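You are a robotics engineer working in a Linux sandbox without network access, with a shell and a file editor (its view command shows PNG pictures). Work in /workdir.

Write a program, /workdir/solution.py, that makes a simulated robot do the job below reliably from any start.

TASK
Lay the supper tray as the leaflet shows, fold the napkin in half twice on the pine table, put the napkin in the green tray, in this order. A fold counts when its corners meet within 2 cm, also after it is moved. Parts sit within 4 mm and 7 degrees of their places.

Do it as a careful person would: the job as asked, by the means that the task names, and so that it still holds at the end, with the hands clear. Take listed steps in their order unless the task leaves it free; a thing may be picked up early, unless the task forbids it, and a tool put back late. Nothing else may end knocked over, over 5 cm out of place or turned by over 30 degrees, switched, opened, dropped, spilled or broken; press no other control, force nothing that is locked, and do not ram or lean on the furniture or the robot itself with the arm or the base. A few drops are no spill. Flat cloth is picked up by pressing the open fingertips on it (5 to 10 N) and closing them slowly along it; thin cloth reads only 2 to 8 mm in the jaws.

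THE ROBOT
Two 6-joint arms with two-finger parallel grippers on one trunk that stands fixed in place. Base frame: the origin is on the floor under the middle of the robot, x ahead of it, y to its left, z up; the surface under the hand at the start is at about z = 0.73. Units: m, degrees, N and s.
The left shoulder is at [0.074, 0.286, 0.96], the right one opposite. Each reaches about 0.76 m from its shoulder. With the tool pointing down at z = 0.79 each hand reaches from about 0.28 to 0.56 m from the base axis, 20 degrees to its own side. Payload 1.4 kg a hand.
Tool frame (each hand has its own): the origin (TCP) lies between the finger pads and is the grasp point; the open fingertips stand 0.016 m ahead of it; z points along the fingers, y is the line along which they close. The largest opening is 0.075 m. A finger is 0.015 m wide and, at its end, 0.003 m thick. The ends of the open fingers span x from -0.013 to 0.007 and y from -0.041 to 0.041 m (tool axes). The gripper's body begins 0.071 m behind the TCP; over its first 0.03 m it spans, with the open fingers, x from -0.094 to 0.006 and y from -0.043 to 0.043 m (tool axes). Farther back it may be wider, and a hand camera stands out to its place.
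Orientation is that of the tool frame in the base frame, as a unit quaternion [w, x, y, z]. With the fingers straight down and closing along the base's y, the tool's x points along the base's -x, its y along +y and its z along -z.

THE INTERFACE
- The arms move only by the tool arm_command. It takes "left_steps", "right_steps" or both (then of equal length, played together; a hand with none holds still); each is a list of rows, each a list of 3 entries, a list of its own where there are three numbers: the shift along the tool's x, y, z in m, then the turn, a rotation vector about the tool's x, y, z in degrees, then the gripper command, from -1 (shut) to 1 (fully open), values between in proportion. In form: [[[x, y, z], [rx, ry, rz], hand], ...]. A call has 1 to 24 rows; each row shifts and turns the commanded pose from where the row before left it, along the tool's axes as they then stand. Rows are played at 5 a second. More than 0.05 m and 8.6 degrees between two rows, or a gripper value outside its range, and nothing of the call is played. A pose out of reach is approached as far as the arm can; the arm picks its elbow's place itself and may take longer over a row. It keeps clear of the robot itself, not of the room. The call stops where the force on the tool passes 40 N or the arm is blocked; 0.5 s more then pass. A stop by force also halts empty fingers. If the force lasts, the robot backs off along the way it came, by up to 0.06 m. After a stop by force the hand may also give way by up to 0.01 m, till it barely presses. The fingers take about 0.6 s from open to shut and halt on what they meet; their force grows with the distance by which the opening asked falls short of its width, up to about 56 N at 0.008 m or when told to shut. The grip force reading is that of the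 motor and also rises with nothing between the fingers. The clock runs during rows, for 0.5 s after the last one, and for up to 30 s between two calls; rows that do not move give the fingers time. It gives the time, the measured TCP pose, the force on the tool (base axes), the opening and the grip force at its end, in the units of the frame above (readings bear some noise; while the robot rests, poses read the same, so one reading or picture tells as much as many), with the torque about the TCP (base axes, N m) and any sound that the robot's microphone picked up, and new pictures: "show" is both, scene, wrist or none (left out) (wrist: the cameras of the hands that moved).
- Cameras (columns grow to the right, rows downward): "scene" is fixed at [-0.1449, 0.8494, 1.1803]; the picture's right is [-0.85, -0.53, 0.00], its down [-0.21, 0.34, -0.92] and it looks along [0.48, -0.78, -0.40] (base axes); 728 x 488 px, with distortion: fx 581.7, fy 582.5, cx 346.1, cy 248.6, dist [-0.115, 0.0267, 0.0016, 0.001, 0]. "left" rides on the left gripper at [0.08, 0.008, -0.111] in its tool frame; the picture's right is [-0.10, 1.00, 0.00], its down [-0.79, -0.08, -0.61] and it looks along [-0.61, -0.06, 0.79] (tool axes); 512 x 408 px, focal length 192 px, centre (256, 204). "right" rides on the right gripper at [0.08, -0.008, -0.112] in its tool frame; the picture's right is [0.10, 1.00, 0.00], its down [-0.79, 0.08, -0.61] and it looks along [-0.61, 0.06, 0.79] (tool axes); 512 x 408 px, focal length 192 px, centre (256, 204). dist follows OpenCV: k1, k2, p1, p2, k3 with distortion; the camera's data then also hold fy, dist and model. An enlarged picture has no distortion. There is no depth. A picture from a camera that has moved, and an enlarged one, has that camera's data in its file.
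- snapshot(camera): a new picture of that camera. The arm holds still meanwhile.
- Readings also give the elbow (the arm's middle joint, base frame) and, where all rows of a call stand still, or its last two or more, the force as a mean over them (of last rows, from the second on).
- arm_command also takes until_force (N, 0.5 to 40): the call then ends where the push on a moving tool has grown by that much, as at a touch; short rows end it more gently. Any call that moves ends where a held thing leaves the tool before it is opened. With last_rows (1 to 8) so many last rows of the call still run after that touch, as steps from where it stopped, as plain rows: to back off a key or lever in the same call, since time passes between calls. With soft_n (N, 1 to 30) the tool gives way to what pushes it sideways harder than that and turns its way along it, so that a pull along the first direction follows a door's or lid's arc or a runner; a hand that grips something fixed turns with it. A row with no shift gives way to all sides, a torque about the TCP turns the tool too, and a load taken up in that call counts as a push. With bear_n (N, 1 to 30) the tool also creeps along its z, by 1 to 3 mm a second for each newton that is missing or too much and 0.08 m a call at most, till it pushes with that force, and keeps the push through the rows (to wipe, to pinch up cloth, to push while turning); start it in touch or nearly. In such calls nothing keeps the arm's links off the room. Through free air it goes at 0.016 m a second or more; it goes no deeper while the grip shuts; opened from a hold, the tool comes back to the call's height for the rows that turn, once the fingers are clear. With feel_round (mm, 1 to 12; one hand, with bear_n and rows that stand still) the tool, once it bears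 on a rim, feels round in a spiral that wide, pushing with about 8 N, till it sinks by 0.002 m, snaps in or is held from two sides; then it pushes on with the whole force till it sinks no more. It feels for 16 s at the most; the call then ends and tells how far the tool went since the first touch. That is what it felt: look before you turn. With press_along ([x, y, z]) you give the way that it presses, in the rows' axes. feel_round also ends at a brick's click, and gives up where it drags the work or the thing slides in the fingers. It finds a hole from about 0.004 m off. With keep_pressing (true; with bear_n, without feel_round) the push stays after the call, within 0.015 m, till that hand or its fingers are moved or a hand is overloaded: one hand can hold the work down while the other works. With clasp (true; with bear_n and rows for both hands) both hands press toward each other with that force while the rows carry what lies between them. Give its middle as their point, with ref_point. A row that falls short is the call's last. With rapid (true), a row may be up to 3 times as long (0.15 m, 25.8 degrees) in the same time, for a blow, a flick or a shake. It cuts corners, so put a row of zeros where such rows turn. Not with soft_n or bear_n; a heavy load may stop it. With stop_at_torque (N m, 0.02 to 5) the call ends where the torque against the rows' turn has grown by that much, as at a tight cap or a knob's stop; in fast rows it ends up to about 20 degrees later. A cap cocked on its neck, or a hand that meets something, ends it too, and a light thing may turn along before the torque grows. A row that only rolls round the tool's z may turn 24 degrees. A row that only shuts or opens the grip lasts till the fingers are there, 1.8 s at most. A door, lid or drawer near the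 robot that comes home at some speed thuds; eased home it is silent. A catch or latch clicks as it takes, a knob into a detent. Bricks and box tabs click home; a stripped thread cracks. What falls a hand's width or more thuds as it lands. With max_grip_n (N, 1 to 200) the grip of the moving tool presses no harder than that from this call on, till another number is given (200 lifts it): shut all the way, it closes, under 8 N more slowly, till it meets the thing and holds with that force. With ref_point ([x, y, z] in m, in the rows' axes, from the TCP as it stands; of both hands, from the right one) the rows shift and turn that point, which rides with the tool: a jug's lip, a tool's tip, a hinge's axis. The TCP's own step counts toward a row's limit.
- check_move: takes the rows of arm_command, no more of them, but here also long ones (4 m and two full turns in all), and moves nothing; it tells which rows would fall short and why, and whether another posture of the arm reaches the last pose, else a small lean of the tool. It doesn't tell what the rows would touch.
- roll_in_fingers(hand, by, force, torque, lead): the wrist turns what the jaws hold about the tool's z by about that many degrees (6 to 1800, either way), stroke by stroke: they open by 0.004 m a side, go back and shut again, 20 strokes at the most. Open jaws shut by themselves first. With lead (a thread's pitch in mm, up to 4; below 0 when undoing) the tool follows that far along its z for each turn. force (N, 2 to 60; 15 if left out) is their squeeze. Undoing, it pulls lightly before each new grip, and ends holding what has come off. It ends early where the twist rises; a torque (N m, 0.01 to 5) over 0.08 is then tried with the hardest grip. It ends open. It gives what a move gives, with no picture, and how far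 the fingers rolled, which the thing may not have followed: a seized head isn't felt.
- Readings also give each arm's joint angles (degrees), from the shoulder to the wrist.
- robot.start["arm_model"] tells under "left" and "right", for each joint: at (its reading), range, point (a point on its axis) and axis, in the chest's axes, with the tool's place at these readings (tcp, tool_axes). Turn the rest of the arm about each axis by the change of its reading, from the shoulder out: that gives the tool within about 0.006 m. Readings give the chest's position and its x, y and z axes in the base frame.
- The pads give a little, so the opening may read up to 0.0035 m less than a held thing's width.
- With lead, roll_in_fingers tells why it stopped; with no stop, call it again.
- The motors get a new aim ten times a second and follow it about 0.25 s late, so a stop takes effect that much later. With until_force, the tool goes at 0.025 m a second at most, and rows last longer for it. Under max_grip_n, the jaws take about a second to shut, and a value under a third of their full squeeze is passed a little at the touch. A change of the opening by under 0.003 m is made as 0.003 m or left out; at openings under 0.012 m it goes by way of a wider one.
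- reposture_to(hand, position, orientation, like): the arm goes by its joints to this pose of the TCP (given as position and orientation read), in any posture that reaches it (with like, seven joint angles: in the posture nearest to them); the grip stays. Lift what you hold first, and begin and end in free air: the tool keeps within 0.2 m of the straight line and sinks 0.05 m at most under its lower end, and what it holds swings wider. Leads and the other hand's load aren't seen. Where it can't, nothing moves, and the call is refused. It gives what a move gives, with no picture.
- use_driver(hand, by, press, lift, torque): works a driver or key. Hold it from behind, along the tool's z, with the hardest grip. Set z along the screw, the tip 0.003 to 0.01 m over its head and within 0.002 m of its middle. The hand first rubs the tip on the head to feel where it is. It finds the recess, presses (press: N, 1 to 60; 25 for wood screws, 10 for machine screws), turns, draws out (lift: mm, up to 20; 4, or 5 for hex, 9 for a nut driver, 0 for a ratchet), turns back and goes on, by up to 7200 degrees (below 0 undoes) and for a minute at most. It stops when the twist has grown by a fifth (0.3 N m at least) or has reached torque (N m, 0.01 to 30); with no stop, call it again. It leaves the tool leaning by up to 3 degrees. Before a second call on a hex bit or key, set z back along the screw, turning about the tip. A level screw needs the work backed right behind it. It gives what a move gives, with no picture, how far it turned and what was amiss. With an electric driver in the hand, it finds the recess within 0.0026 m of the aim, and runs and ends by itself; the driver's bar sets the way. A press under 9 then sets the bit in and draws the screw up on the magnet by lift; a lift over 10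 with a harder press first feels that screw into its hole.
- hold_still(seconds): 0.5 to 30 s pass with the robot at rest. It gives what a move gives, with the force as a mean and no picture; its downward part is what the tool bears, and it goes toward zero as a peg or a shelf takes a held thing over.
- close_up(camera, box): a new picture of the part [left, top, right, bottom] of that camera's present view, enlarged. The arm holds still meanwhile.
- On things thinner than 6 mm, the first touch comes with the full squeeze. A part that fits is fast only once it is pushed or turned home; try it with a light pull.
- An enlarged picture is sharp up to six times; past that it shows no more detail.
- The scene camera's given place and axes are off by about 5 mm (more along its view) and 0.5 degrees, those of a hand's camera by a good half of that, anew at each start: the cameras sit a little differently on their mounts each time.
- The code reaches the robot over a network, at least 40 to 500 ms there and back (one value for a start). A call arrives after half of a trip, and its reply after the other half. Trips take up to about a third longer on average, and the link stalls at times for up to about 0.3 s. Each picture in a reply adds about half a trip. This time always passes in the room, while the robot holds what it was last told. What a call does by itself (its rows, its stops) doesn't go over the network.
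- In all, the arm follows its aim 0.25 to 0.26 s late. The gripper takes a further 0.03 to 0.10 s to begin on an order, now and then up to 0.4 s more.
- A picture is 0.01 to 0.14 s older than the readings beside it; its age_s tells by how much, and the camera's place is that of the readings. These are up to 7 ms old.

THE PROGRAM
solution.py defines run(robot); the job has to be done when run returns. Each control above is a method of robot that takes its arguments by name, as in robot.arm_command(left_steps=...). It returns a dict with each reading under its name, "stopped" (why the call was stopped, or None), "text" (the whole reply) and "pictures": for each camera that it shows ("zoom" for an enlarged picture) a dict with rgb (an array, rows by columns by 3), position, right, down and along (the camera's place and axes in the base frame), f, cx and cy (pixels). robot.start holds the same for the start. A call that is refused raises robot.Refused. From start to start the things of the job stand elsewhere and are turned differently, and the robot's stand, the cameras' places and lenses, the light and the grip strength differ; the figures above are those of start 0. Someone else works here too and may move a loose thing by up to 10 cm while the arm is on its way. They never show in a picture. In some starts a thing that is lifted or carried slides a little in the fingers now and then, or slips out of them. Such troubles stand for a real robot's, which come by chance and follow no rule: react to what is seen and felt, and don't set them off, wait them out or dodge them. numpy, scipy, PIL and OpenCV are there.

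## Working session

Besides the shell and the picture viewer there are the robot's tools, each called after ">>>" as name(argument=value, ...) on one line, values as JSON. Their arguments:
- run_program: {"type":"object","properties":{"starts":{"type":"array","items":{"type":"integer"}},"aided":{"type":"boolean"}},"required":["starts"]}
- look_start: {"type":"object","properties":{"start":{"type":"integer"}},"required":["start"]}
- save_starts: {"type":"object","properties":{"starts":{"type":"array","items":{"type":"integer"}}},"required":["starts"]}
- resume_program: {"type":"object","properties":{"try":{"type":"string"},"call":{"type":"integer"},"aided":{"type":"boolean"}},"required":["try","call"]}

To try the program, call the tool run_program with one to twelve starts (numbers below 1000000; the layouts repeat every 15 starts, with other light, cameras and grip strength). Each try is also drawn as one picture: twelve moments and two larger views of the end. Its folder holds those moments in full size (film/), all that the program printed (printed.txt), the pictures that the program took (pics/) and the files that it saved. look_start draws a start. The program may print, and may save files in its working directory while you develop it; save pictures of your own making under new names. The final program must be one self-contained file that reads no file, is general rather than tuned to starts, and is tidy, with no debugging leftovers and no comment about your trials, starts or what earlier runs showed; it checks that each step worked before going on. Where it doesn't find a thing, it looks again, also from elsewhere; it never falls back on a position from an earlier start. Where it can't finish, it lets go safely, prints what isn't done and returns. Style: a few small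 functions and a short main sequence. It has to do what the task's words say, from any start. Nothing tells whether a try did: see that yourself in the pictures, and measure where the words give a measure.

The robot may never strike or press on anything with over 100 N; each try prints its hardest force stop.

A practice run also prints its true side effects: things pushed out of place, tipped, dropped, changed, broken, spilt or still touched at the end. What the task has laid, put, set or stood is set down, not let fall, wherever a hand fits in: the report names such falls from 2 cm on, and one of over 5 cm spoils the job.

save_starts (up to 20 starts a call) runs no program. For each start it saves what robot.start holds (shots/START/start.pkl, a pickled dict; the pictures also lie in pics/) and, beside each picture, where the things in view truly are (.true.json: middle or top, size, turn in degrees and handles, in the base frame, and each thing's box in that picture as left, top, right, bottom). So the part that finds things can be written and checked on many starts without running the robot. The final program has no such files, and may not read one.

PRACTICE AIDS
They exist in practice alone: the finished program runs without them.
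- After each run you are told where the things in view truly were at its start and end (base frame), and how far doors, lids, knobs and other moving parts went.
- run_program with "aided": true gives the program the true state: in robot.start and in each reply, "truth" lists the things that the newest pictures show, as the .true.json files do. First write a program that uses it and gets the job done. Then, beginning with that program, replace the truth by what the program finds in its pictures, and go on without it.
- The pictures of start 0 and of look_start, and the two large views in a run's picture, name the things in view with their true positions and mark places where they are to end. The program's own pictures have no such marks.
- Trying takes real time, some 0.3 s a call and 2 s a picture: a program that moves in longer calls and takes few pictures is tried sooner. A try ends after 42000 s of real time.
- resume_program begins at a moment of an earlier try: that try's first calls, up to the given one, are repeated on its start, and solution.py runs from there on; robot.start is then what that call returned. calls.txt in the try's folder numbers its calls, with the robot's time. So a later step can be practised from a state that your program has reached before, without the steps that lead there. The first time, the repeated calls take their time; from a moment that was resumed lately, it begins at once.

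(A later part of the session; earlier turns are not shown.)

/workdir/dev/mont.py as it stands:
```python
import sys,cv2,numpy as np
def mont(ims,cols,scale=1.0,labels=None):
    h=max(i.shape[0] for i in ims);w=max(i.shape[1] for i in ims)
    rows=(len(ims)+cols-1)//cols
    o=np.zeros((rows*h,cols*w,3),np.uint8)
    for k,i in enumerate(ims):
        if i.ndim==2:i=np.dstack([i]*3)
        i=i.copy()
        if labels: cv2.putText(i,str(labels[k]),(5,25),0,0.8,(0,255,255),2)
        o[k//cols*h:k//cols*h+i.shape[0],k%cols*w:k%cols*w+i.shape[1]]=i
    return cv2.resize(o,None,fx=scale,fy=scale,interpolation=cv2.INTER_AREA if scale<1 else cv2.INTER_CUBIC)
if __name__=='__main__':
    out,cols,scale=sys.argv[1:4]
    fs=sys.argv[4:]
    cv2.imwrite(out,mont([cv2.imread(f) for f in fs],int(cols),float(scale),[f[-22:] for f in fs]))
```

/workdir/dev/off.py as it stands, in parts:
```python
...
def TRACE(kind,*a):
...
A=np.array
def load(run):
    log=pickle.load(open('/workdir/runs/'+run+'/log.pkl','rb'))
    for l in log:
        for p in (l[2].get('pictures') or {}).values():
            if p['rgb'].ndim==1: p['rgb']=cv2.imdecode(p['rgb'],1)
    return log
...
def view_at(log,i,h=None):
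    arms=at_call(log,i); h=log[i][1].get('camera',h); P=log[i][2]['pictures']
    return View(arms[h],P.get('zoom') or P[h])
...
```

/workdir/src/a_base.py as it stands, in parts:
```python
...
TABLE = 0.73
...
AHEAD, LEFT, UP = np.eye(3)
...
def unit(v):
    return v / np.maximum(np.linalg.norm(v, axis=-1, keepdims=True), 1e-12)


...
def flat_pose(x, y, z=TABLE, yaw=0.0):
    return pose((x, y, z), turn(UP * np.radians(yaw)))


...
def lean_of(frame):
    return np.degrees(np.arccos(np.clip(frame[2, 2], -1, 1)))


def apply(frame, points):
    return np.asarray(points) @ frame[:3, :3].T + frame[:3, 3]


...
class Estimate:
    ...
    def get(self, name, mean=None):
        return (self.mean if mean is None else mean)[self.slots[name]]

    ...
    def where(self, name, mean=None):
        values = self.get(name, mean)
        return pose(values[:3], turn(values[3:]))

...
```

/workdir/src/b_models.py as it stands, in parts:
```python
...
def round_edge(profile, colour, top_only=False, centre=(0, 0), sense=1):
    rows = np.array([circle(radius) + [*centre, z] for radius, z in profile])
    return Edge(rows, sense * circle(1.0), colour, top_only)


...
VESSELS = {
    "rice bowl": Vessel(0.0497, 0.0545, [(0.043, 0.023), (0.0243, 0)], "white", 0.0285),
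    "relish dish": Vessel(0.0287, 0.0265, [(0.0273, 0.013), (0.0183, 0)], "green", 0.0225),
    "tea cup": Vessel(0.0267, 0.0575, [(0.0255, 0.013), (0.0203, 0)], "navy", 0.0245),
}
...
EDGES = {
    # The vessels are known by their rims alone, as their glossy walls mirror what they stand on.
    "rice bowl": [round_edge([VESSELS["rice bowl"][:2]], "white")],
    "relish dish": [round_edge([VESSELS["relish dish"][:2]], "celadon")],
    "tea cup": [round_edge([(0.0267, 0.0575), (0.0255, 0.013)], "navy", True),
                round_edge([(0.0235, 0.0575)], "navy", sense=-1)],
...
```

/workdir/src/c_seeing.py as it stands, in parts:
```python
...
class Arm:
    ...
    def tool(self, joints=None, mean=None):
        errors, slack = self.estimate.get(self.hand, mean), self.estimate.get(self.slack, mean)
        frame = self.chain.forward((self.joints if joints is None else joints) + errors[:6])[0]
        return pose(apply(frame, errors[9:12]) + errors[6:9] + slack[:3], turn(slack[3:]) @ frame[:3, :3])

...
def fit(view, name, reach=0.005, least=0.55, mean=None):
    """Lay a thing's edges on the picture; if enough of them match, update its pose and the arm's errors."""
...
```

```bash
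cd /workdir/dev; ls; cat head.py build.py e18.py; cat t31.py t32.py t33.py; cat off.py
```

```text
build.py
cal1.pkl
cal1.py
cal2.py
cal3.pkl
cal3.py
cal4.py
cal5.py
cl.py
cl2.py
cl3.py
col.py
cs.py
cs.sh
e1.py
e10.py
e10b.py
e11.py
e11b.py
e12.py
e12b.py
e13.py
e14.py
e14b.py
e15.py
e15b.py
e16.py
e17.py
e18.py
e2.py
e3.py
e4.py
e5.py
e6.py
e7.py
e8.py
e9.py
ed.py
head.py
k1.py
k2.py
k3.py
keys.py
lay.py
lib0.py
m1.jpg
m2.jpg
mont.py
near.py
o.txt
off.py
show.py
show2.py
sum.sh
t.py
t10.py
t11.py
t2.py
t20.py
t21.py
t22.py
t23.py
t24.py
t25.py
t26.py
t27.py
t28.py
t29.py
t3.py
t30.py
t31.py
t32.py
t33.py
t4.py
t5.py
t6.py
t7.py
t8.py
t9.py
tr.py


# ================================================================ dev harness
import sys, pickle, time, traceback, base64, zlib
np.set_printoptions(linewidth=200, suppress=True, precision=4)
A = np.array
class Rec:
    def __init__(s, robot):
        s.r = robot; s.start = robot.start; s.Refused = robot.Refused; s.log = [('start', {}, robot.start, None)]; s.last = dict(robot.start); s.arms = []; s.T = {}; s.note(robot.start); s.extra = {}
    def note(s, r):
        st = [t for t in r.get('truth') or [] if t['name'] == 'long chopstick']
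        if st: s.T['sticks'] = st
        for t in r.get('truth') or []: s.T[t['name']] = t
    def state(s):
        if not s.arms: return None
        e = s.arms[0].estimate
        return pickle.dumps((e.__dict__, [{k: v for k, v in a.__dict__.items() if k not in ('robot', 'estimate', 'chain')} for a in s.arms], s.extra))
    def __getattr__(s, n):
        def f(**k):
            st = s.state()
            r = getattr(s.r, n)(**k); s.last.update(r); s.note(r)
            q = dict(r); q['pictures'] = {c: {**p, 'rgb': cv2.imencode('.png', p['rgb'])[1].ravel()} for c, p in (r.get('pictures') or {}).items()}
            s.log.append((n, k, q, st))
            o = {a: b for a, b in k.items() if not a.endswith('_steps')}
            if 't' in r and n != 'snapshot':
                print('#%d t=%.1f' % (len(s.log) - 1, r['t']), o or '', r.get('stopped') or '', *['%s%d %s F%s o=%.1f g=%.0f' % (h[0], len(k[h + '_steps']), np.round(r[h + '_position'], 3), r[h + '_force'], r[h + '_opening'] * 1e3, r[h + '_grip_force']) for h in HANDS if h + '_steps' in k])
            elif n == 'check_move': 'fall short' in r['text'] and print('#%d' % (len(s.log) - 1), r['text'][:110])
            else: print('#%d' % (len(s.log) - 1), n, o)
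            return r
        return f
REC = [None]
def TRACE(kind, *a):
    if kind == 'fit':
        view, name, mean, points, pixels, found, matched, res = a
        d = difference(view.arm.tool(), view.arm.tool(mean=mean)); e = view.arm.estimate
        print('   fit', view.arm.hand[0], name, len(found), int(found.sum()), int(matched), round(float(np.median(abs(res))), 2), 'arm', np.round(d[:3] * 1e3, 1), np.round(np.degrees(d[3:]), 1), 'at', np.round(e.get(name, mean)[:3], 4), np.round(np.degrees(e.get(name, mean)[3:]), 1))
    elif kind == 'arms': REC[0].arms = a[0]
    elif kind == 'picture': a[0].robot.snapshot(camera=a[0].hand); TRACE('error', *a)
    elif kind == 'error':
        arm, n = a; e = arm.estimate; T = REC[0].T
        if 'supper tray' not in T: return
        tr = T['supper tray']; W = np.linalg.inv(flat_pose(*tr['centre'][:2], TABLE, tr['yaw'] + 90)); L = np.linalg.inv(e.where('tray')) @ e.where(n)
        h = VESSELS[n].height / 2 if n in VESSELS else 0; c = apply(L, [0, 0, h])
        t = T[n] if n in VESSELS else min(T['sticks'], key=lambda t: np.linalg.norm(apply(W, t['centre']) - c))
        print('   ERR', n, 'est-true', np.round((c - apply(W, t['centre'])) * 1e3, 1), 'true-place', np.round((apply(W, t['centre']) - PLACES[n] - UP * h) * 1e3, 1), 'tilt', round(lean_of(L), 1), t.get('tilt'), 'yaw', round(yaw_of(L[:3, 0]), 1), t.get('yaw'))
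    elif kind == 'drift': print('   drift', a[0], *['%s%s' % ((d[:3] * 1e3).round(1), np.degrees(d[3:]).round(1)) for d in (difference(g, m.tool()) for m, g in a[1].items())])
    elif kind == 'tips': a[0].robot.close_up(camera=a[0].hand, box=[126, 70, 386, 278])
    elif kind == 'napkin':
        t = REC[0].T.get('napkin')
        if t: print('  napkin', a[0], t['own_corners'], t['top_z'], t['lies_open'])
    elif kind == 'corners':
        t = REC[0].T.get('napkin'); print('   corners', (a[0][:, :2] * 1e3).round().astype(int).tolist(), *[(np.array(x) * 1).tolist() for x in a[1:]])
        if t: print('  napkin seen', t['own_corners'], t['top_z'], t['lies_open'])
    elif kind == 'scene': scene_zoom(*a)
    elif kind == 'truth':
        for n in a:
            t = REC[0].T.get(n)
            for t in (t if isinstance(t, list) else [t] if t else []): print('   TRUTH', n, {k: v for k, v in t.items() if k not in ('name', 'box', 'size', 'corners')})
    else: print('  ', kind, *a)
def scene_zoom(p, w):
    r = REC[0]; c = r.start['pictures']['scene']; d = A(p) - c['position']
    x, y = d @ c['right'] / (d @ c['along']), d @ c['down'] / (d @ c['along']); s = 1 + c['dist'][0] * (x * x + y * y)
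    u = A([c['f'] * x * s + c['cx'], c['f'] * y * s + c['cy']]); h = w * c['f'] / np.linalg.norm(d); H, W = c['rgb'].shape[:2]
    try: r.close_up(camera='scene', box=[int(max(0, u[0] - h)), int(max(0, u[1] - h * .67)), int(min(W, u[0] + h)), int(min(H, u[1] + h * .67))])
    except r.Refused as e: print(e)
def resume(rec):
    now = rec.start; k = min(BLOBS, key=lambda k: np.linalg.norm(np.r_[now['left_position'], now['right_position']] - BLOBS[k][0]))
    start, state, T = pickle.loads(zlib.decompress(base64.b64decode(BLOBS[k][1]))); rec.start = start; rec.T = {**T, **rec.T}; rec.log[0] = ('start', {}, {**start, 'truth': list(T.values())}, None)
    e, arms_state, rec.extra = pickle.loads(state); est = Estimate(); arms = [Arm(rec, h, est) for h in HANDS]; est.__dict__.update(e)
    for a, d in zip(arms, arms_state): a.__dict__.update(d); a.aim = a.reading; a.load = 0; a.asked = a.opening * (a.opening > .009)
    rec.arms = arms
    return arms, k
_run = globals().get('run')
def run(robot):
    sys.stdout = open('out.txt', 'w', buffering=1)
    rec = REC[0] = Rec(robot); t0 = time.time(); c0 = time.process_time()
    try: (globals().get('main') or _run)(rec)
    except Exception: traceback.print_exc(file=sys.stdout)
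    finally: pickle.dump(rec.log, open('log.pkl', 'wb')); print('wall', time.time() - t0, 'cpu', time.process_time() - c0)
"""build.py final | build.py a.py+b.py+.. [RUN:CALL ...] -> solution.py ; RUN:CALL embeds the state after that call (resume(r) restores it)"""
import sys,glob,pickle,zlib,base64,numpy as np
src=''.join(open(f).read() for f in sorted(glob.glob('/workdir/src/*.py')))
a=sys.argv[1:]
if a==['final']: out=''.join(l for l in src.splitlines(True) if not l.rstrip().endswith('# DEV')).rstrip()+'\n'
else:
    out=src+open('/workdir/dev/head.py').read(); B={}
    for x in a[1:]:
        run,call=x.split(':'); log=pickle.load(open('/workdir/runs/%s/log.pkl'%run.replace('_','_start'),'rb')); call=int(call)
        s={k:v for k,v in log[0][2].items() if k not in('truth','text')}
        s['pictures']={c:{**p,'rgb':np.zeros_like(p['rgb'])} for c,p in s['pictures'].items()}
        T={}
        for e in log[:call+1]:
            for t in e[2].get('truth') or []: T[t['name']]=t
        r=[e[2] for e in log[:call+1] if 'left_position' in e[2]][-1]
        B[int(run.split('_')[1])]=(list(r['left_position'])+list(r['right_position']),base64.b64encode(zlib.compress(pickle.dumps((s,log[call+1][3],T)))).decode())
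    out+='\nBLOBS=%r\n'%B
    if a: out+=''.join(open('/workdir/dev/'+f).read() for f in a[0].split('+'))
compile(out,'solution.py','exec'); open('/workdir/solution.py','w').write(out); print(len(out.splitlines()),'lines')
def main(r):
    est=Estimate(); arms=[Arm(r,h,est) for h in HANDS]; r.arms=arms; left,right=arms
    survey(arms)
    x,y=est.get('tray')[:2]; y+=.31
    rep=move({left:[lookout(x+.02,y+.15,1.02,-15,20)],right:[lookout(x+.02,y-.15,1.02,15,20)]},show='wrist')
    for a in arms:
        v=View(a,rep['pictures'][a.hand])
        for n in TRAYS: fit(v,n,.012)
    for sep in(.12,.15,.18,.2,.22,.24):
      for yw in (0,20):
        P={a:tips_at(A([.5,y+s*sep/2,TABLE+.01]),pointing(-s*yw,20)) for a,s in((left,1),(right,-1))}
        print('SEP',sep,yw,r.check_move(**{a.hand+'_steps':[row(a.aim,a.reading_for(p),.012)] for a,p in P.items()})['text'][:200].replace('\n',' '))
    rep=move({left:[lookout(x+.03,y+.25,1.0,-40,25)],right:[lookout(x+.03,y-.25,1.0,40,25)]},show='wrist')
    for a in arms:
        v=View(a,rep['pictures'][a.hand])
        for n in TRAYS: fit(v,n,.012)
    r.snapshot(camera='left')
from off import *
import re
out=[]
for d in sorted(sum([glob.glob('/workdir/runs/%s*'%r) for r in sys.argv[1:]],[])):
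    log=load(d.split('/')[-1]); L=open(d+'/out.txt').read().split('\n')
    for a,b in zip(L,L[1:]):
        m=re.match(r'#(\d+) close_up',a); k=re.match(r'\s+fit r (\w+ \w+) \d',b)
        if m and k:
            n=int(m[1]); T=truth_at(log,n)
            if 'supper tray' in T: out.append((d.split('/')[-1],n,k[1],[log[0],log[n]],T))
pickle.dump(out,open('/tmp/meas.pkl','wb')); print(len(out))
from off import *
import off
VERB[0]=False
cases=pickle.load(open('/tmp/meas.pkl','rb'))
off.CONTRAST['celadon']=lambda r,g,b: 1.6*g-r
R={}
for col in('green','celadon'):
  E={**EDGES,'rice bowl':[round_edge([VESSELS['rice bowl'][:2]],'white')],'relish dish':[round_edge([VESSELS['relish dish'][:2]],col)]}
  for run,n,name,log,T in cases:
    if name not in VESSELS or col!='green' and 'dish' not in name: continue
    v=view_at(log,1); e=v.arm.estimate; ok=fit(v,name,.008,.6,edges=E); tt=T[name]
    f=np.linalg.inv(e.where('tray'))@e.where(name); h=VESSELS[name].height
    true=A(tt['centre'])-[*T['supper tray']['centre'][:2],TABLE]
    st='held' if v.arm.asked<.001 else 'tray' if true[0]<.085 else 'wood'
    r=np.r_[(apply(f,(0,0,h/2))-true)*1e3,lean_of(f)-tt.get('tilt',0),TRACE.last[3]/TRACE.last[1]]
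    if ok and (r[4]<.8 or st=='held' and np.hypot(*r[:2])>2.5) or not ok and np.hypot(*r[:2])<15: print(col,run,n,name,st,ok,r.round(2))
    if ok: R.setdefault((name,col,st),[]).append(r)
for k,r in sorted(R.items()): print('  ',k,len(r),np.median(r,0).round(2),np.std(r,0).round(2))
from off import *
VERB[0]=False
cases=pickle.load(open('/tmp/meas.pkl','rb')); want=[w.replace('_','_start') for w in sys.argv[1:]]; ims=[];lab=[]
for run,n,name,log,T in cases:
    if '%s:%d'%(run,n) not in want: continue
    v=view_at(log,1); e=v.arm.estimate; u=v.pixels(apply(e.where(name),np.concatenate([g.rows[0] for g in EDGES[name]]))); SHOWN.clear()
    ok=fit(v,name,*((.008,.6) if name in VESSELS else (.005,.72)))
    im=SHOWN[0] if SHOWN else cv2.resize(np.uint8(np.clip(v.rgb[...,::-1],0,255)),None,fx=2,fy=2)
    im[cv2.resize(v.open_pixels(),im.shape[1::-1])<.5]//=2
    for p in u: cv2.circle(im,tuple(np.int32(p*2+1).tolist()),5,(0,0,255),-1)
    f=min(420/im.shape[1],340/im.shape[0]); ims.append(cv2.resize(im,None,fx=f,fy=f,interpolation=cv2.INTER_AREA)); lab.append('%s:%d %d'%(run[-2:],n,ok))
cv2.imwrite('m1.jpg',mont(ims,4,1,lab))
"""offline helpers: exec the sources, draw fits"""
import glob,pickle,sys,time,json
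from mont import mont
SHOWN=[];VERB=[True]
def TRACE(kind,*a):
    if kind=='fit':
        view,name,mean,points,pixels,found,matched,res=a
        TRACE.last=(name,len(found),int(found.sum()),int(matched),round(float(np.median(abs(res))),2))
        if VERB[0]: print('   fit',*TRACE.last)
        if not hasattr(view,'im'): view.im=cv2.resize(np.uint8(np.clip(view.rgb[...,::-1],0,255)),None,fx=2,fy=2,interpolation=cv2.INTER_CUBIC); SHOWN.append(view.im)
        u=view.pixels(apply(view.arm.estimate.where(name,mean),points),view.camera(mean))
        for p,q,f in zip(u,pixels,found):
            cv2.circle(view.im,tuple(np.int32(p*2+1).tolist()),2 if view.f<250 else 5,(255,255,0) if f else (255,0,255),-1)
            if f: cv2.circle(view.im,tuple(np.int32(q*2+1).tolist()),1,(0,0,255),-1)
    elif VERB[0]: print('  ',kind,*a)
for f in sorted(glob.glob('/workdir/src/*.py')): exec(compile(open(f).read(),f,'exec'))
np.set_printoptions(linewidth=200,suppress=True,precision=4)
A=np.array
def load(run):
    log=pickle.load(open('/workdir/runs/'+run+'/log.pkl','rb'))
    for l in log:
        for p in (l[2].get('pictures') or {}).values():
            if p['rgb'].ndim==1: p['rgb']=cv2.imdecode(p['rgb'],1)
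    return log
def arm_str(a):
    e=a.estimate.get(a.hand); return ' '.join(str(np.round(v,1)) for v in(np.degrees(e[:6]),e[6:9]*1e3,e[9:12]*1e3,e[12:15]*1e3,np.degrees(e[15:])))
class Replay:
    class Refused(Exception): pass
    def __init__(s,log): s.log=log; s.i=0; s.start=log[0][2]
    def __getattr__(s,n):
        def f(**k):
            s.i+=1; assert s.log[s.i][0]==n,(s.i,n,s.log[s.i][0]); return s.log[s.i][2]
        return f
def at_call(log,i):
    """arms in the state before call i, then having read its reply"""
    e,st,extra=pickle.loads(log[i][3]); est=Estimate(); r=Replay(log); r.i=i; arms={h:Arm(r,h,est) for h in HANDS}; est.__dict__.update(e)
    for a,d in zip(arms.values(),st):
        a.__dict__.update(d)
        if a.hand+'_position' in log[i][2]: a.read(log[i][2])
    return arms
def view_at(log,i,h=None):
    arms=at_call(log,i); h=log[i][1].get('camera',h); P=log[i][2]['pictures']
    return View(arms[h],P.get('zoom') or P[h])
def truth_at(log,i):
    T={}
    for l in log[:i+1]:
        st=[t for t in l[2].get('truth') or [] if t['name']=='long chopstick']
        if st: T['sticks']=st
        for t in l[2].get('truth') or []: T[t['name']]=t
    return T
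```

```bash
cd /workdir/dev; cat > t34.py <<'E'
from off import *
import off
VERB[0]=False
cases=pickle.load(open('/tmp/meas.pkl','rb'))
import collections
C=collections.Counter(); held=[]
for run,n,name,log,T in cases:
    if name not in VESSELS: continue
    v=view_at(log,1); e=v.arm.estimate; tt=T[name]
    if v.arm.asked<.001:
        f=np.linalg.inv(e.where('tray'))@e.where(name); h=VESSELS[name].height
        tr=T['supper tray']; W=np.linalg.inv(flat_pose(*tr['centre'][:2],TABLE,tr['yaw']+90))
        d=(apply(f,(0,0,h/2))-apply(W,tt['centre']))*1e3
        tilt=np.degrees(np.arccos(-v.arm.tool()[2,2]))
        held.append((name,run,n,round(tilt),d.round(1),round(lean_of(f),1),tt.get('tilt')))
for x in sorted(held,key=lambda x:(x[0],x[3])):
    if x[1].startswith('027'): print(*x)
print(len(held)); print(T['rice bowl'],T['relish dish'],T['tea cup'],T['sticks'])
E
python3 t34.py
```

```text
relish dish 027_start30 119 0 [-1.   0.1 -1.1] 0.2 12
relish dish 027_start35 151 0 [-2.9  0.9 -3.1] 0.4 16
relish dish 027_start39 88 0 [ 1.   1.8 -0.8] 0.2 10
relish dish 027_start42 103 0 [ 1.1  1.5 -2. ] 0.1 0
relish dish 027_start43 59 0 [-0.2  0.1 -1.4] 0.4 1
relish dish 027_start35 121 1 [ 2.7 -1.4 -5.1] 0.7 14
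relish dish 027_start38 59 1 [-0.  -1.6 -2.1] 0.8 0
relish dish 027_start42 73 1 [ 0.7  1.6 -5.1] 0.7 1
relish dish 027_start42 77 1 [ 0.7 -1.8 -3.7] 0.4 1
relish dish 027_start42 107 1 [ 0.  -1.1 -3. ] 0.4 1
relish dish 027_start38 63 2 [ 0.3 -0.8 -2.7] 0.8 2
relish dish 027_start43 63 2 [ 0.1 -1.7 -3.5] 0.2 2
relish dish 027_start30 123 3 [-0.2  0.5  0.9] 0.4 9
relish dish 027_start39 92 5 [ 0.2  0.1 -0.4] 0.3 8
relish dish 027_start35 155 8 [-0.4 -2.  -3.2] 0.0 8
relish dish 027_start37 74 10 [-0.2  0.5 -3.6] 0.3 0
relish dish 027_start37 78 10 [ 0.5 -1.5 -2.8] 0.8 1
relish dish 027_start35 125 11 [ 0.  -1.7 -2.7] 0.2 5
relish dish 027_start31 65 19 [-0.2 -0.7 -3. ] 0.4 1
relish dish 027_start40 89 19 [ 0.7 -0.5  0.1] 0.6 1
relish dish 027_start44 88 19 [-1.   0.5 -3.5] 1.0 1
relish dish 027_start31 61 20 [-0.4  0.5 -2. ] 0.3 0
relish dish 027_start40 93 20 [ 0.5  0.3 -1.7] 0.4 0
relish dish 027_start44 92 20 [ 0.8 -1.  -2.7] 0.3 1
relish dish 027_start30 88 30 [-0.4  5.  -4.5] 0.6 0
relish dish 027_start30 92 31 [-0.8  4.4 -4.4] 0.4 1
relish dish 027_start39 62 39 [ 0.7  2.8 -2.6] 0.2 1
relish dish 027_start39 58 40 [-0.  -0.6 -4.2] 1.0 1
relish dish 027_start35 91 44 [-1.7 -3.8 -6.7] 0.7 5
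relish dish 027_start35 95 51 [ 7.8 10.1 -7.1] 0.3 13
rice bowl 027_start30 28 10 [ 2.1 -2.5 -1. ] 1.1 2
rice bowl 027_start33 28 10 [ 0.3 -3.2 -1. ] 1.0 1
rice bowl 027_start33 118 10 [-0.   2.3 -2.3] 0.6 2
rice bowl 027_start35 61 10 [ 1.  -2.8  4.7] 0.9 3
rice bowl 027_start39 28 10 [ 2.8 -0.9 -1.9] 1.0 2
rice bowl 027_start40 59 10 [ 0.9  1.7 -2.2] 1.0 1
rice bowl 027_start41 152 10 [-1.   0.4 -2.4] 0.1 1
rice bowl 027_start43 28 10 [ 1.1 -0.  -0.4] 0.7 1
rice bowl 027_start44 58 10 [ 0.3  0.8 -1.1] 0.9 1
rice bowl 027_start30 58 11 [-0.7  2.1 -2.5] 0.7 1
rice bowl 027_start30 62 11 [ 0.3 -0.3 -2.3] 0.7 1
rice bowl 027_start31 31 11 [ 0.8 -2.6 -1.8] 0.5 1
rice bowl 027_start33 58 11 [ 0.1  2.2 -1.6] 0.4 2
rice bowl 027_start33 88 11 [-0.7  2.9 -4. ] 0.6 3
rice bowl 027_start33 148 11 [-0.8  2.9 -7.3] 0.6 4
rice bowl 027_start33 152 11 [ 1.   0.6 -3.3] 1.0 1
rice bowl 027_start33 178 11 [-1.9  3.3 -1.7] 0.2 2
rice bowl 027_start35 31 11 [ 1.3 -5.  11.4] 0.6 2
rice bowl 027_start35 35 11 [ 0.7 -5.2 11.1] 0.2 1
rice bowl 027_start37 31 11 [ 1.8  1.3 -2.1] 0.4 1
rice bowl 027_start38 28 11 [ 2.   0.1 -0.2] 0.7 1
rice bowl 027_start40 28 11 [ 2.5 -0.9 -2.5] 0.5 1
rice bowl 027_start41 28 11 [ 1.5 -4.5 -4.5] 0.5 0
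rice bowl 027_start41 32 11 [ 1.2 -0.7 -2.5] 0.3 1
rice bowl 027_start41 58 11 [-0.1  0.9 -5.8] 0.3 4
rice bowl 027_start41 62 11 [-0.   0.6 -2.3] 0.4 1
rice bowl 027_start41 88 11 [-0.3  2.5 -4.7] 0.5 4
rice bowl 027_start41 118 11 [-1.2  1.5 -5.2] 0.7 5
rice bowl 027_start41 122 11 [ 0.3 -0.1 -1.9] 0.3 1
rice bowl 027_start41 148 11 [-1.4  1.7 -5.5] 0.2 3
rice bowl 027_start41 178 11 [-0.   1.3 -5.4] 0.5 4
rice bowl 027_start41 182 11 [-0.1 -0.1 -2.3] 0.2 1
rice bowl 027_start42 28 11 [-0.5  2.  -0.3] 0.3 2
rice bowl 027_start44 28 11 [ 1.8 -3.  -1. ] 0.4 1
rice bowl 027_start33 32 12 [ 0.3 -0.4 -1.2] 0.2 2
rice bowl 027_start33 62 12 [ 0.4 -0.3 -1.4] 0.6 1
rice bowl 027_start33 92 12 [ 1.2  0.1 -2.9] 0.7 0
rice bowl 027_start33 122 12 [ 0.9  0.3 -1.8] 0.4 0
rice bowl 027_start37 35 12 [ 0.8 -0.7 -0.6] 0.1 0
rice bowl 027_start40 32 12 [ 0.8  0.1 -2. ] 0.3 1
rice bowl 027_start40 63 12 [-0.1  0.4 -1.5] 0.2 1
rice bowl 027_start41 92 12 [-0.5  0.6 -1.8] 0.5 1
rice bowl 027_start43 32 12 [ 0.3 -0.9 -1.6] 0.0 1
rice bowl 027_start44 62 12 [-0.3 -0.7 -0.9] 0.3 1
rice bowl 027_start30 32 13 [ 0.7 -0.3 -2.5] 0.1 1
rice bowl 027_start31 35 13 [ 0.4 -0.9 -1.7] 0.4 1
rice bowl 027_start33 182 13 [ 0.2  0.1 -1.5] 0.3 0
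rice bowl 027_start38 32 13 [ 0.3 -0.  -2. ] 0.0 1
rice bowl 027_start39 32 13 [ 0.3  0.2 -2.3] 0.7 1
rice bowl 027_start42 32 13 [-0.4 -0.4 -1.8] 0.3 0
rice bowl 027_start44 32 13 [ 0.4 -0.7 -1.4] 0.3 2
rice bowl 027_start35 65 14 [-1.  -1.  -0.1] 0.6 1
tea cup 027_start31 91 0 [-0.5 -0.  -1.8] 0.4 0
tea cup 027_start31 95 0 [ 0.5 -0.1 -0.9] 0.3 0
tea cup 027_start44 122 0 [ 1.4  0.1 -1.4] 0.2 1
tea cup 027_start44 118 1 [ 1.9 -0.3 -3.4] 0.5 0
tea cup 027_start30 153 9 [-0.3 -1.7 -2.7] 0.2 1
tea cup 027_start35 215 9 [ 0.4 -0.1 -1.3] 0.3 1
tea cup 027_start42 137 9 [ 0.1 -1.  -1.2] 0.2 1
tea cup 027_start30 149 10 [-0.5 -1.  -4. ] 0.5 0
tea cup 027_start35 211 10 [-0.1  0.9 -1.4] 0.4 1
tea cup 027_start42 133 10 [ 0.1  1.8 -4.4] 0.6 0
tea cup 027_start38 93 19 [ 0.6 -0.8 -2.1] 0.4 1
tea cup 027_start38 89 20 [-0.5  0.1 -2.5] 0.7 0
tea cup 027_start39 118 20 [-0.6  0.5 -3.1] 0.9 0
tea cup 027_start39 122 20 [ 0.1 -0.3 -2.2] 0.3 1
tea cup 027_start43 89 35 [ 0.2 -1.1 -4.5] 0.8 1
tea cup 027_start43 93 35 [ 0.2 -1.8 -4.8] 1.0 1
tea cup 027_start40 119 39 [-0.4 -0.4 -4.6] 0.7 0
tea cup 027_start40 123 40 [ 0.1 -0.5 -4.6] 0.1 1
tea cup 027_start35 185 41 [-0.  -0.5 -8. ] 0.8 1
tea cup 027_start37 104 45 [ 3.3 -3.3 -3. ] 0.4 0
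tea cup 027_start37 108 46 [ 4.6 -2.9 -2.2] 0.7 1
183
{'name': 'rice bowl', 'centre': [0.355, -0.306, 0.762], 'size': [0.1, 0.098, 0.055], 'yaw': 57.0, 'tilt': 0, 'foot_top_z': [0.735, 0.79]} {'name': 'relish dish', 'centre': [0.363, -0.402, 0.748], 'size': [0.058, 0.057, 0.027], 'yaw': 14.0, 'tilt': 0, 'foot_top_z': [0.735, 0.762]} {'name': 'tea cup', 'centre': [0.362, -0.478, 0.764], 'size': [0.054, 0.053, 0.058], 'yaw': -132.0, 'tilt': 0, 'foot_top_z': [0.735, 0.793]} [{'name': 'long chopstick', 'centre': [0.266, -0.039, 0.747], 'size': [0.21, 0.007, 0.007], 'yaw': 115.0, 'tilt': 0, 'foot_top_z': [0.743, 0.75]}, {'name': 'long chopstick', 'centre': [0.301, -0.023, 0.747], 'size': [0.21, 0.007, 0.007], 'yaw': 115.0, 'tilt': 0, 'foot_top_z': [0.743, 0.75]}]
```

```bash
cd /workdir/dev; cat > t35.py <<'E'
from off import *
VERB[0]=False
cases=pickle.load(open('/tmp/meas.pkl','rb')); want=[w.replace('_','_start') for w in sys.argv[1:]]; ims=[];lab=[]
for run,n,name,log,T in cases:
    if '%s:%d'%(run,n) not in want: continue
    v=view_at(log,1)
    im=np.uint8(np.clip(v.rgb[...,::-1],0,255))
    f=min(560/im.shape[1],460/im.shape[0]); ims.append(cv2.resize(im,None,fx=f,fy=f,interpolation=cv2.INTER_CUBIC)); lab.append('%s:%d'%(run[-2:],n))
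cv2.imwrite('m1.jpg',mont(ims,3,1,lab))
E
python3 t35.py 027_30:88 027_39:58 027_35:91 027_31:61 027_37:74 027_43:59 027_37:104 027_38:89 027_35:31
```

```text
(no output)
```

View /workdir/dev/m1.jpg

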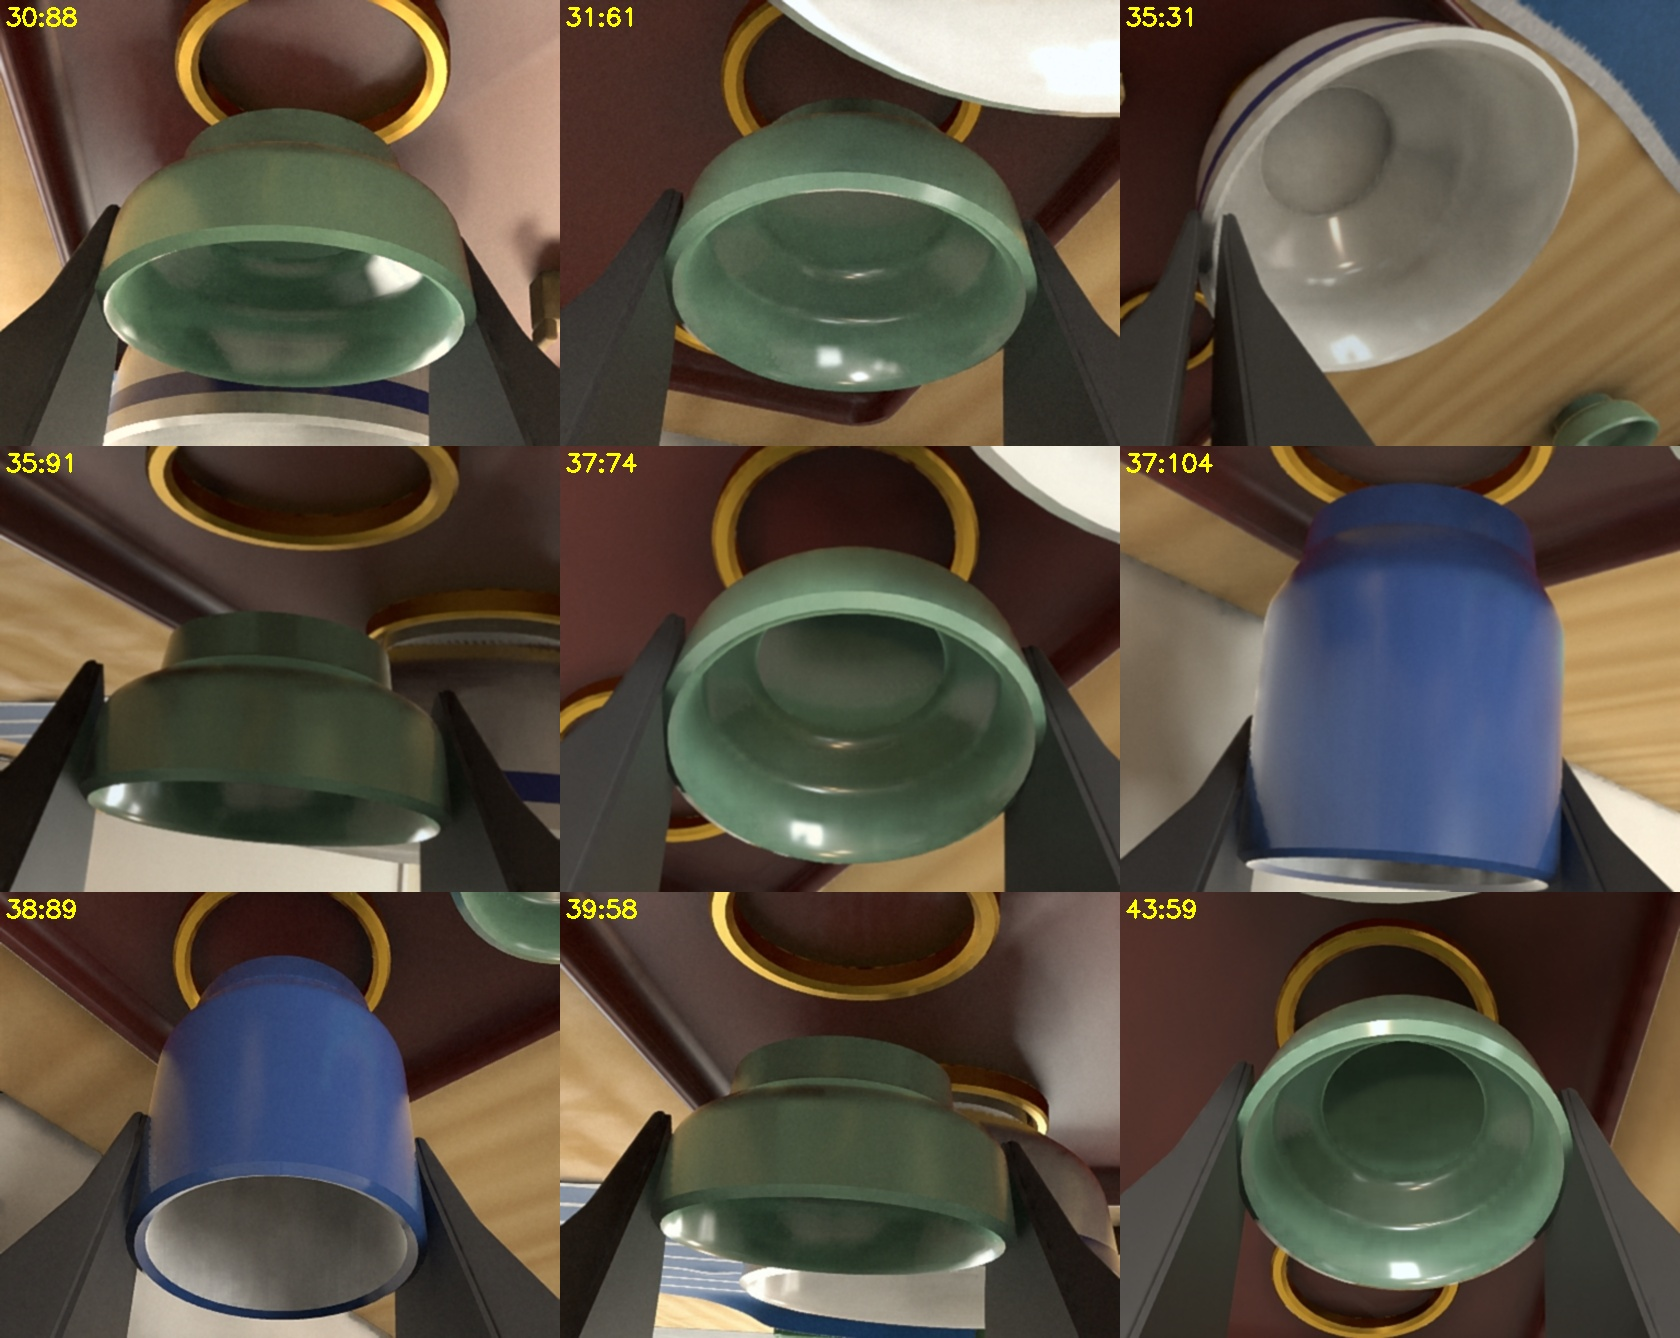

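```bash
cd /workdir/dev; cat > t36.py <<'E'
from off import *
import off
VERB[0]=False
cases=pickle.load(open('/tmp/meas.pkl','rb'))
held=[]
for c in cases:
    if c[2] in VESSELS and pickle.loads(c[3][1][3])[1][1]['asked']<.001: held.append(c)
pickle.dump(held,open('/tmp/held.pkl','wb'))
E
python3 t36.py; cat > t37.py <<'E'
from off import *
import off
from multiprocessing import Pool
VERB[0]=False
held=pickle.load(open('/tmp/held.pkl','rb'))
V=VESSELS
M={
'bowl rim':('rice bowl',EDGES['rice bowl']),
'bowl sil':('rice bowl',[round_edge([V['rice bowl'][:2],*V['rice bowl'].below],'white')]),
'dish sil':('relish dish',[round_edge([V['relish dish'][:2],*V['relish dish'].below],'celadon')]),
'dish silg':('relish dish',[round_edge([V['relish dish'][:2],*V['relish dish'].below],'green')]),
'cup rim':('tea cup',EDGES['tea cup']),
'cup sil':('tea cup',[round_edge([V['tea cup'][:2],*V['tea cup'].below],'navy'),EDGES['tea cup'][1]]),
}
def one(a):
    key,i=a; run,n,name,log,T=held[i]; EDGES[name]=M[key][1]
    v=view_at(log,1); e=v.arm.estimate; TRACE.last=(0,1,0,0); ok=fit(v,name,.008,.5); tt=T[name]
    f=np.linalg.inv(e.where('tray'))@e.where(name); h=V[name].height
    tr=T['supper tray']; W=np.linalg.inv(flat_pose(*tr['centre'][:2],TABLE,tr['yaw']+90))
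    d=(apply(f,(0,0,h/2))-apply(W,tt['centre']))*1e3; R=v.arm.tool()[:3,:3]; y=unit(R[:,1]*[1,1,0]); x=np.cross(y,UP)
    return key,run,n,ok,np.r_[np.degrees(np.arccos(-R[2,2])),d@x,d@y,d[2],lean_of(f)-tt.get('tilt',0),TRACE.last[3]/TRACE.last[1]]
if __name__=='__main__':
  res=Pool(8).map(one,[(k,i) for k in M for i,c in enumerate(held) if c[2]==M[k][0]])
  for k in M:
    for lo,hi in((0,15),(15,27),(27,60)):
        r=A([x[4] for x in res if x[0]==k and x[3] and lo<=x[4][0]<hi]); bad=sum(1 for x in res if x[0]==k and not x[3] and lo<=x[4][0]<hi)
        if len(r): print(k,lo,'n',len(r),'bad',bad,'med',np.median(r,0)[1:].round(2),'sd',np.std(r,0)[1:].round(2),'max',np.abs(r).max(0)[1:5].round(1))
        elif bad: print(k,lo,'bad',bad)
E
nproc; time OMP_NUM_THREADS=1 python3 t37.py
```

```text
2
bowl rim 0 n 75 bad 1 med [-0.75 -0.17 -1.54 -0.18  0.97] sd [0.95 1.69 1.56 1.08 0.06] max [ 5.2 10.8  7.8  2.3]
bowl sil 0 n 75 bad 1 med [-0.12 -0.27 -1.78 -0.13  0.97] sd [0.67 0.6  1.14 1.45 0.05] max [ 2.4  2.5  6.5 10.4]
dish sil 0 n 56 bad 0 med [ 3.51  0.57 -3.94  3.12  0.88] sd [1.77 0.62 1.38 3.91 0.07] max [5.9 1.6 5.9 9.2]
dish sil 15 n 10 bad 0 med [ 1.57  0.07 -3.08  0.27  1.  ] sd [1.85 0.45 1.01 1.32 0.06] max [7.2 1.  5.2 4.1]
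dish sil 27 n 9 bad 1 med [ 2.77 -0.09 -3.27  1.08  0.95] sd [4.25 0.69 2.71 0.96 0.05] max [13.4  1.6  8.6  3.3]
dish silg 0 n 56 bad 0 med [ 1.22  0.25 -3.03  0.18  0.95] sd [1.66 0.67 1.49 2.75 0.08] max [4.5 3.  4.5 9. ]
dish silg 15 n 10 bad 0 med [ 1.42  0.17 -3.02 -0.33  1.  ] sd [0.71 0.33 0.89 0.61 0.02] max [2.3 0.7 4.5 1.2]
dish silg 27 n 10 bad 0 med [ 3.29 -0.25 -3.57  0.49  0.89] sd [3.68 1.18 2.19 3.94 0.11] max [11.5  3.4  8.  12.3]
cup rim 0 n 20 bad 0 med [ 0.75 -0.19 -1.43  0.17  0.98] sd [0.7  0.48 0.63 0.72 0.03] max [1.8 1.4 2.8 1.6]
cup rim 15 n 4 bad 0 med [ 0.97 -0.07 -2.05 -0.23  1.  ] sd [0.39 0.16 0.14 0.42 0.  ] max [1.  0.2 2.2 0.7]
cup rim 27 n 7 bad 0 med [ 3.89  1.28 -5.5   7.97  0.54] sd [1.67 1.06 2.1  4.95 0.12] max [ 6.   1.7  8.  13. ]
cup sil 0 n 20 bad 0 med [ 0.97 -0.08 -1.68  0.51  0.96] sd [1.35 0.46 0.84 0.67 0.05] max [5.1 1.3 4.3 1.4]
cup sil 15 n 4 bad 0 med [ 0.59 -0.07 -1.89 -0.23  0.96] sd [0.55 0.13 0.1  0.41 0.03] max [1.  0.2 2.  0.6]
cup sil 27 n 7 bad 0 med [ 5.86 -0.02 -5.62  7.68  0.63] sd [4.56 0.69 3.23 4.93 0.11] max [12.   1.4 10.5 12.9]
real	0m19.050s
user	0m33.068s
sys	0m3.824s
```

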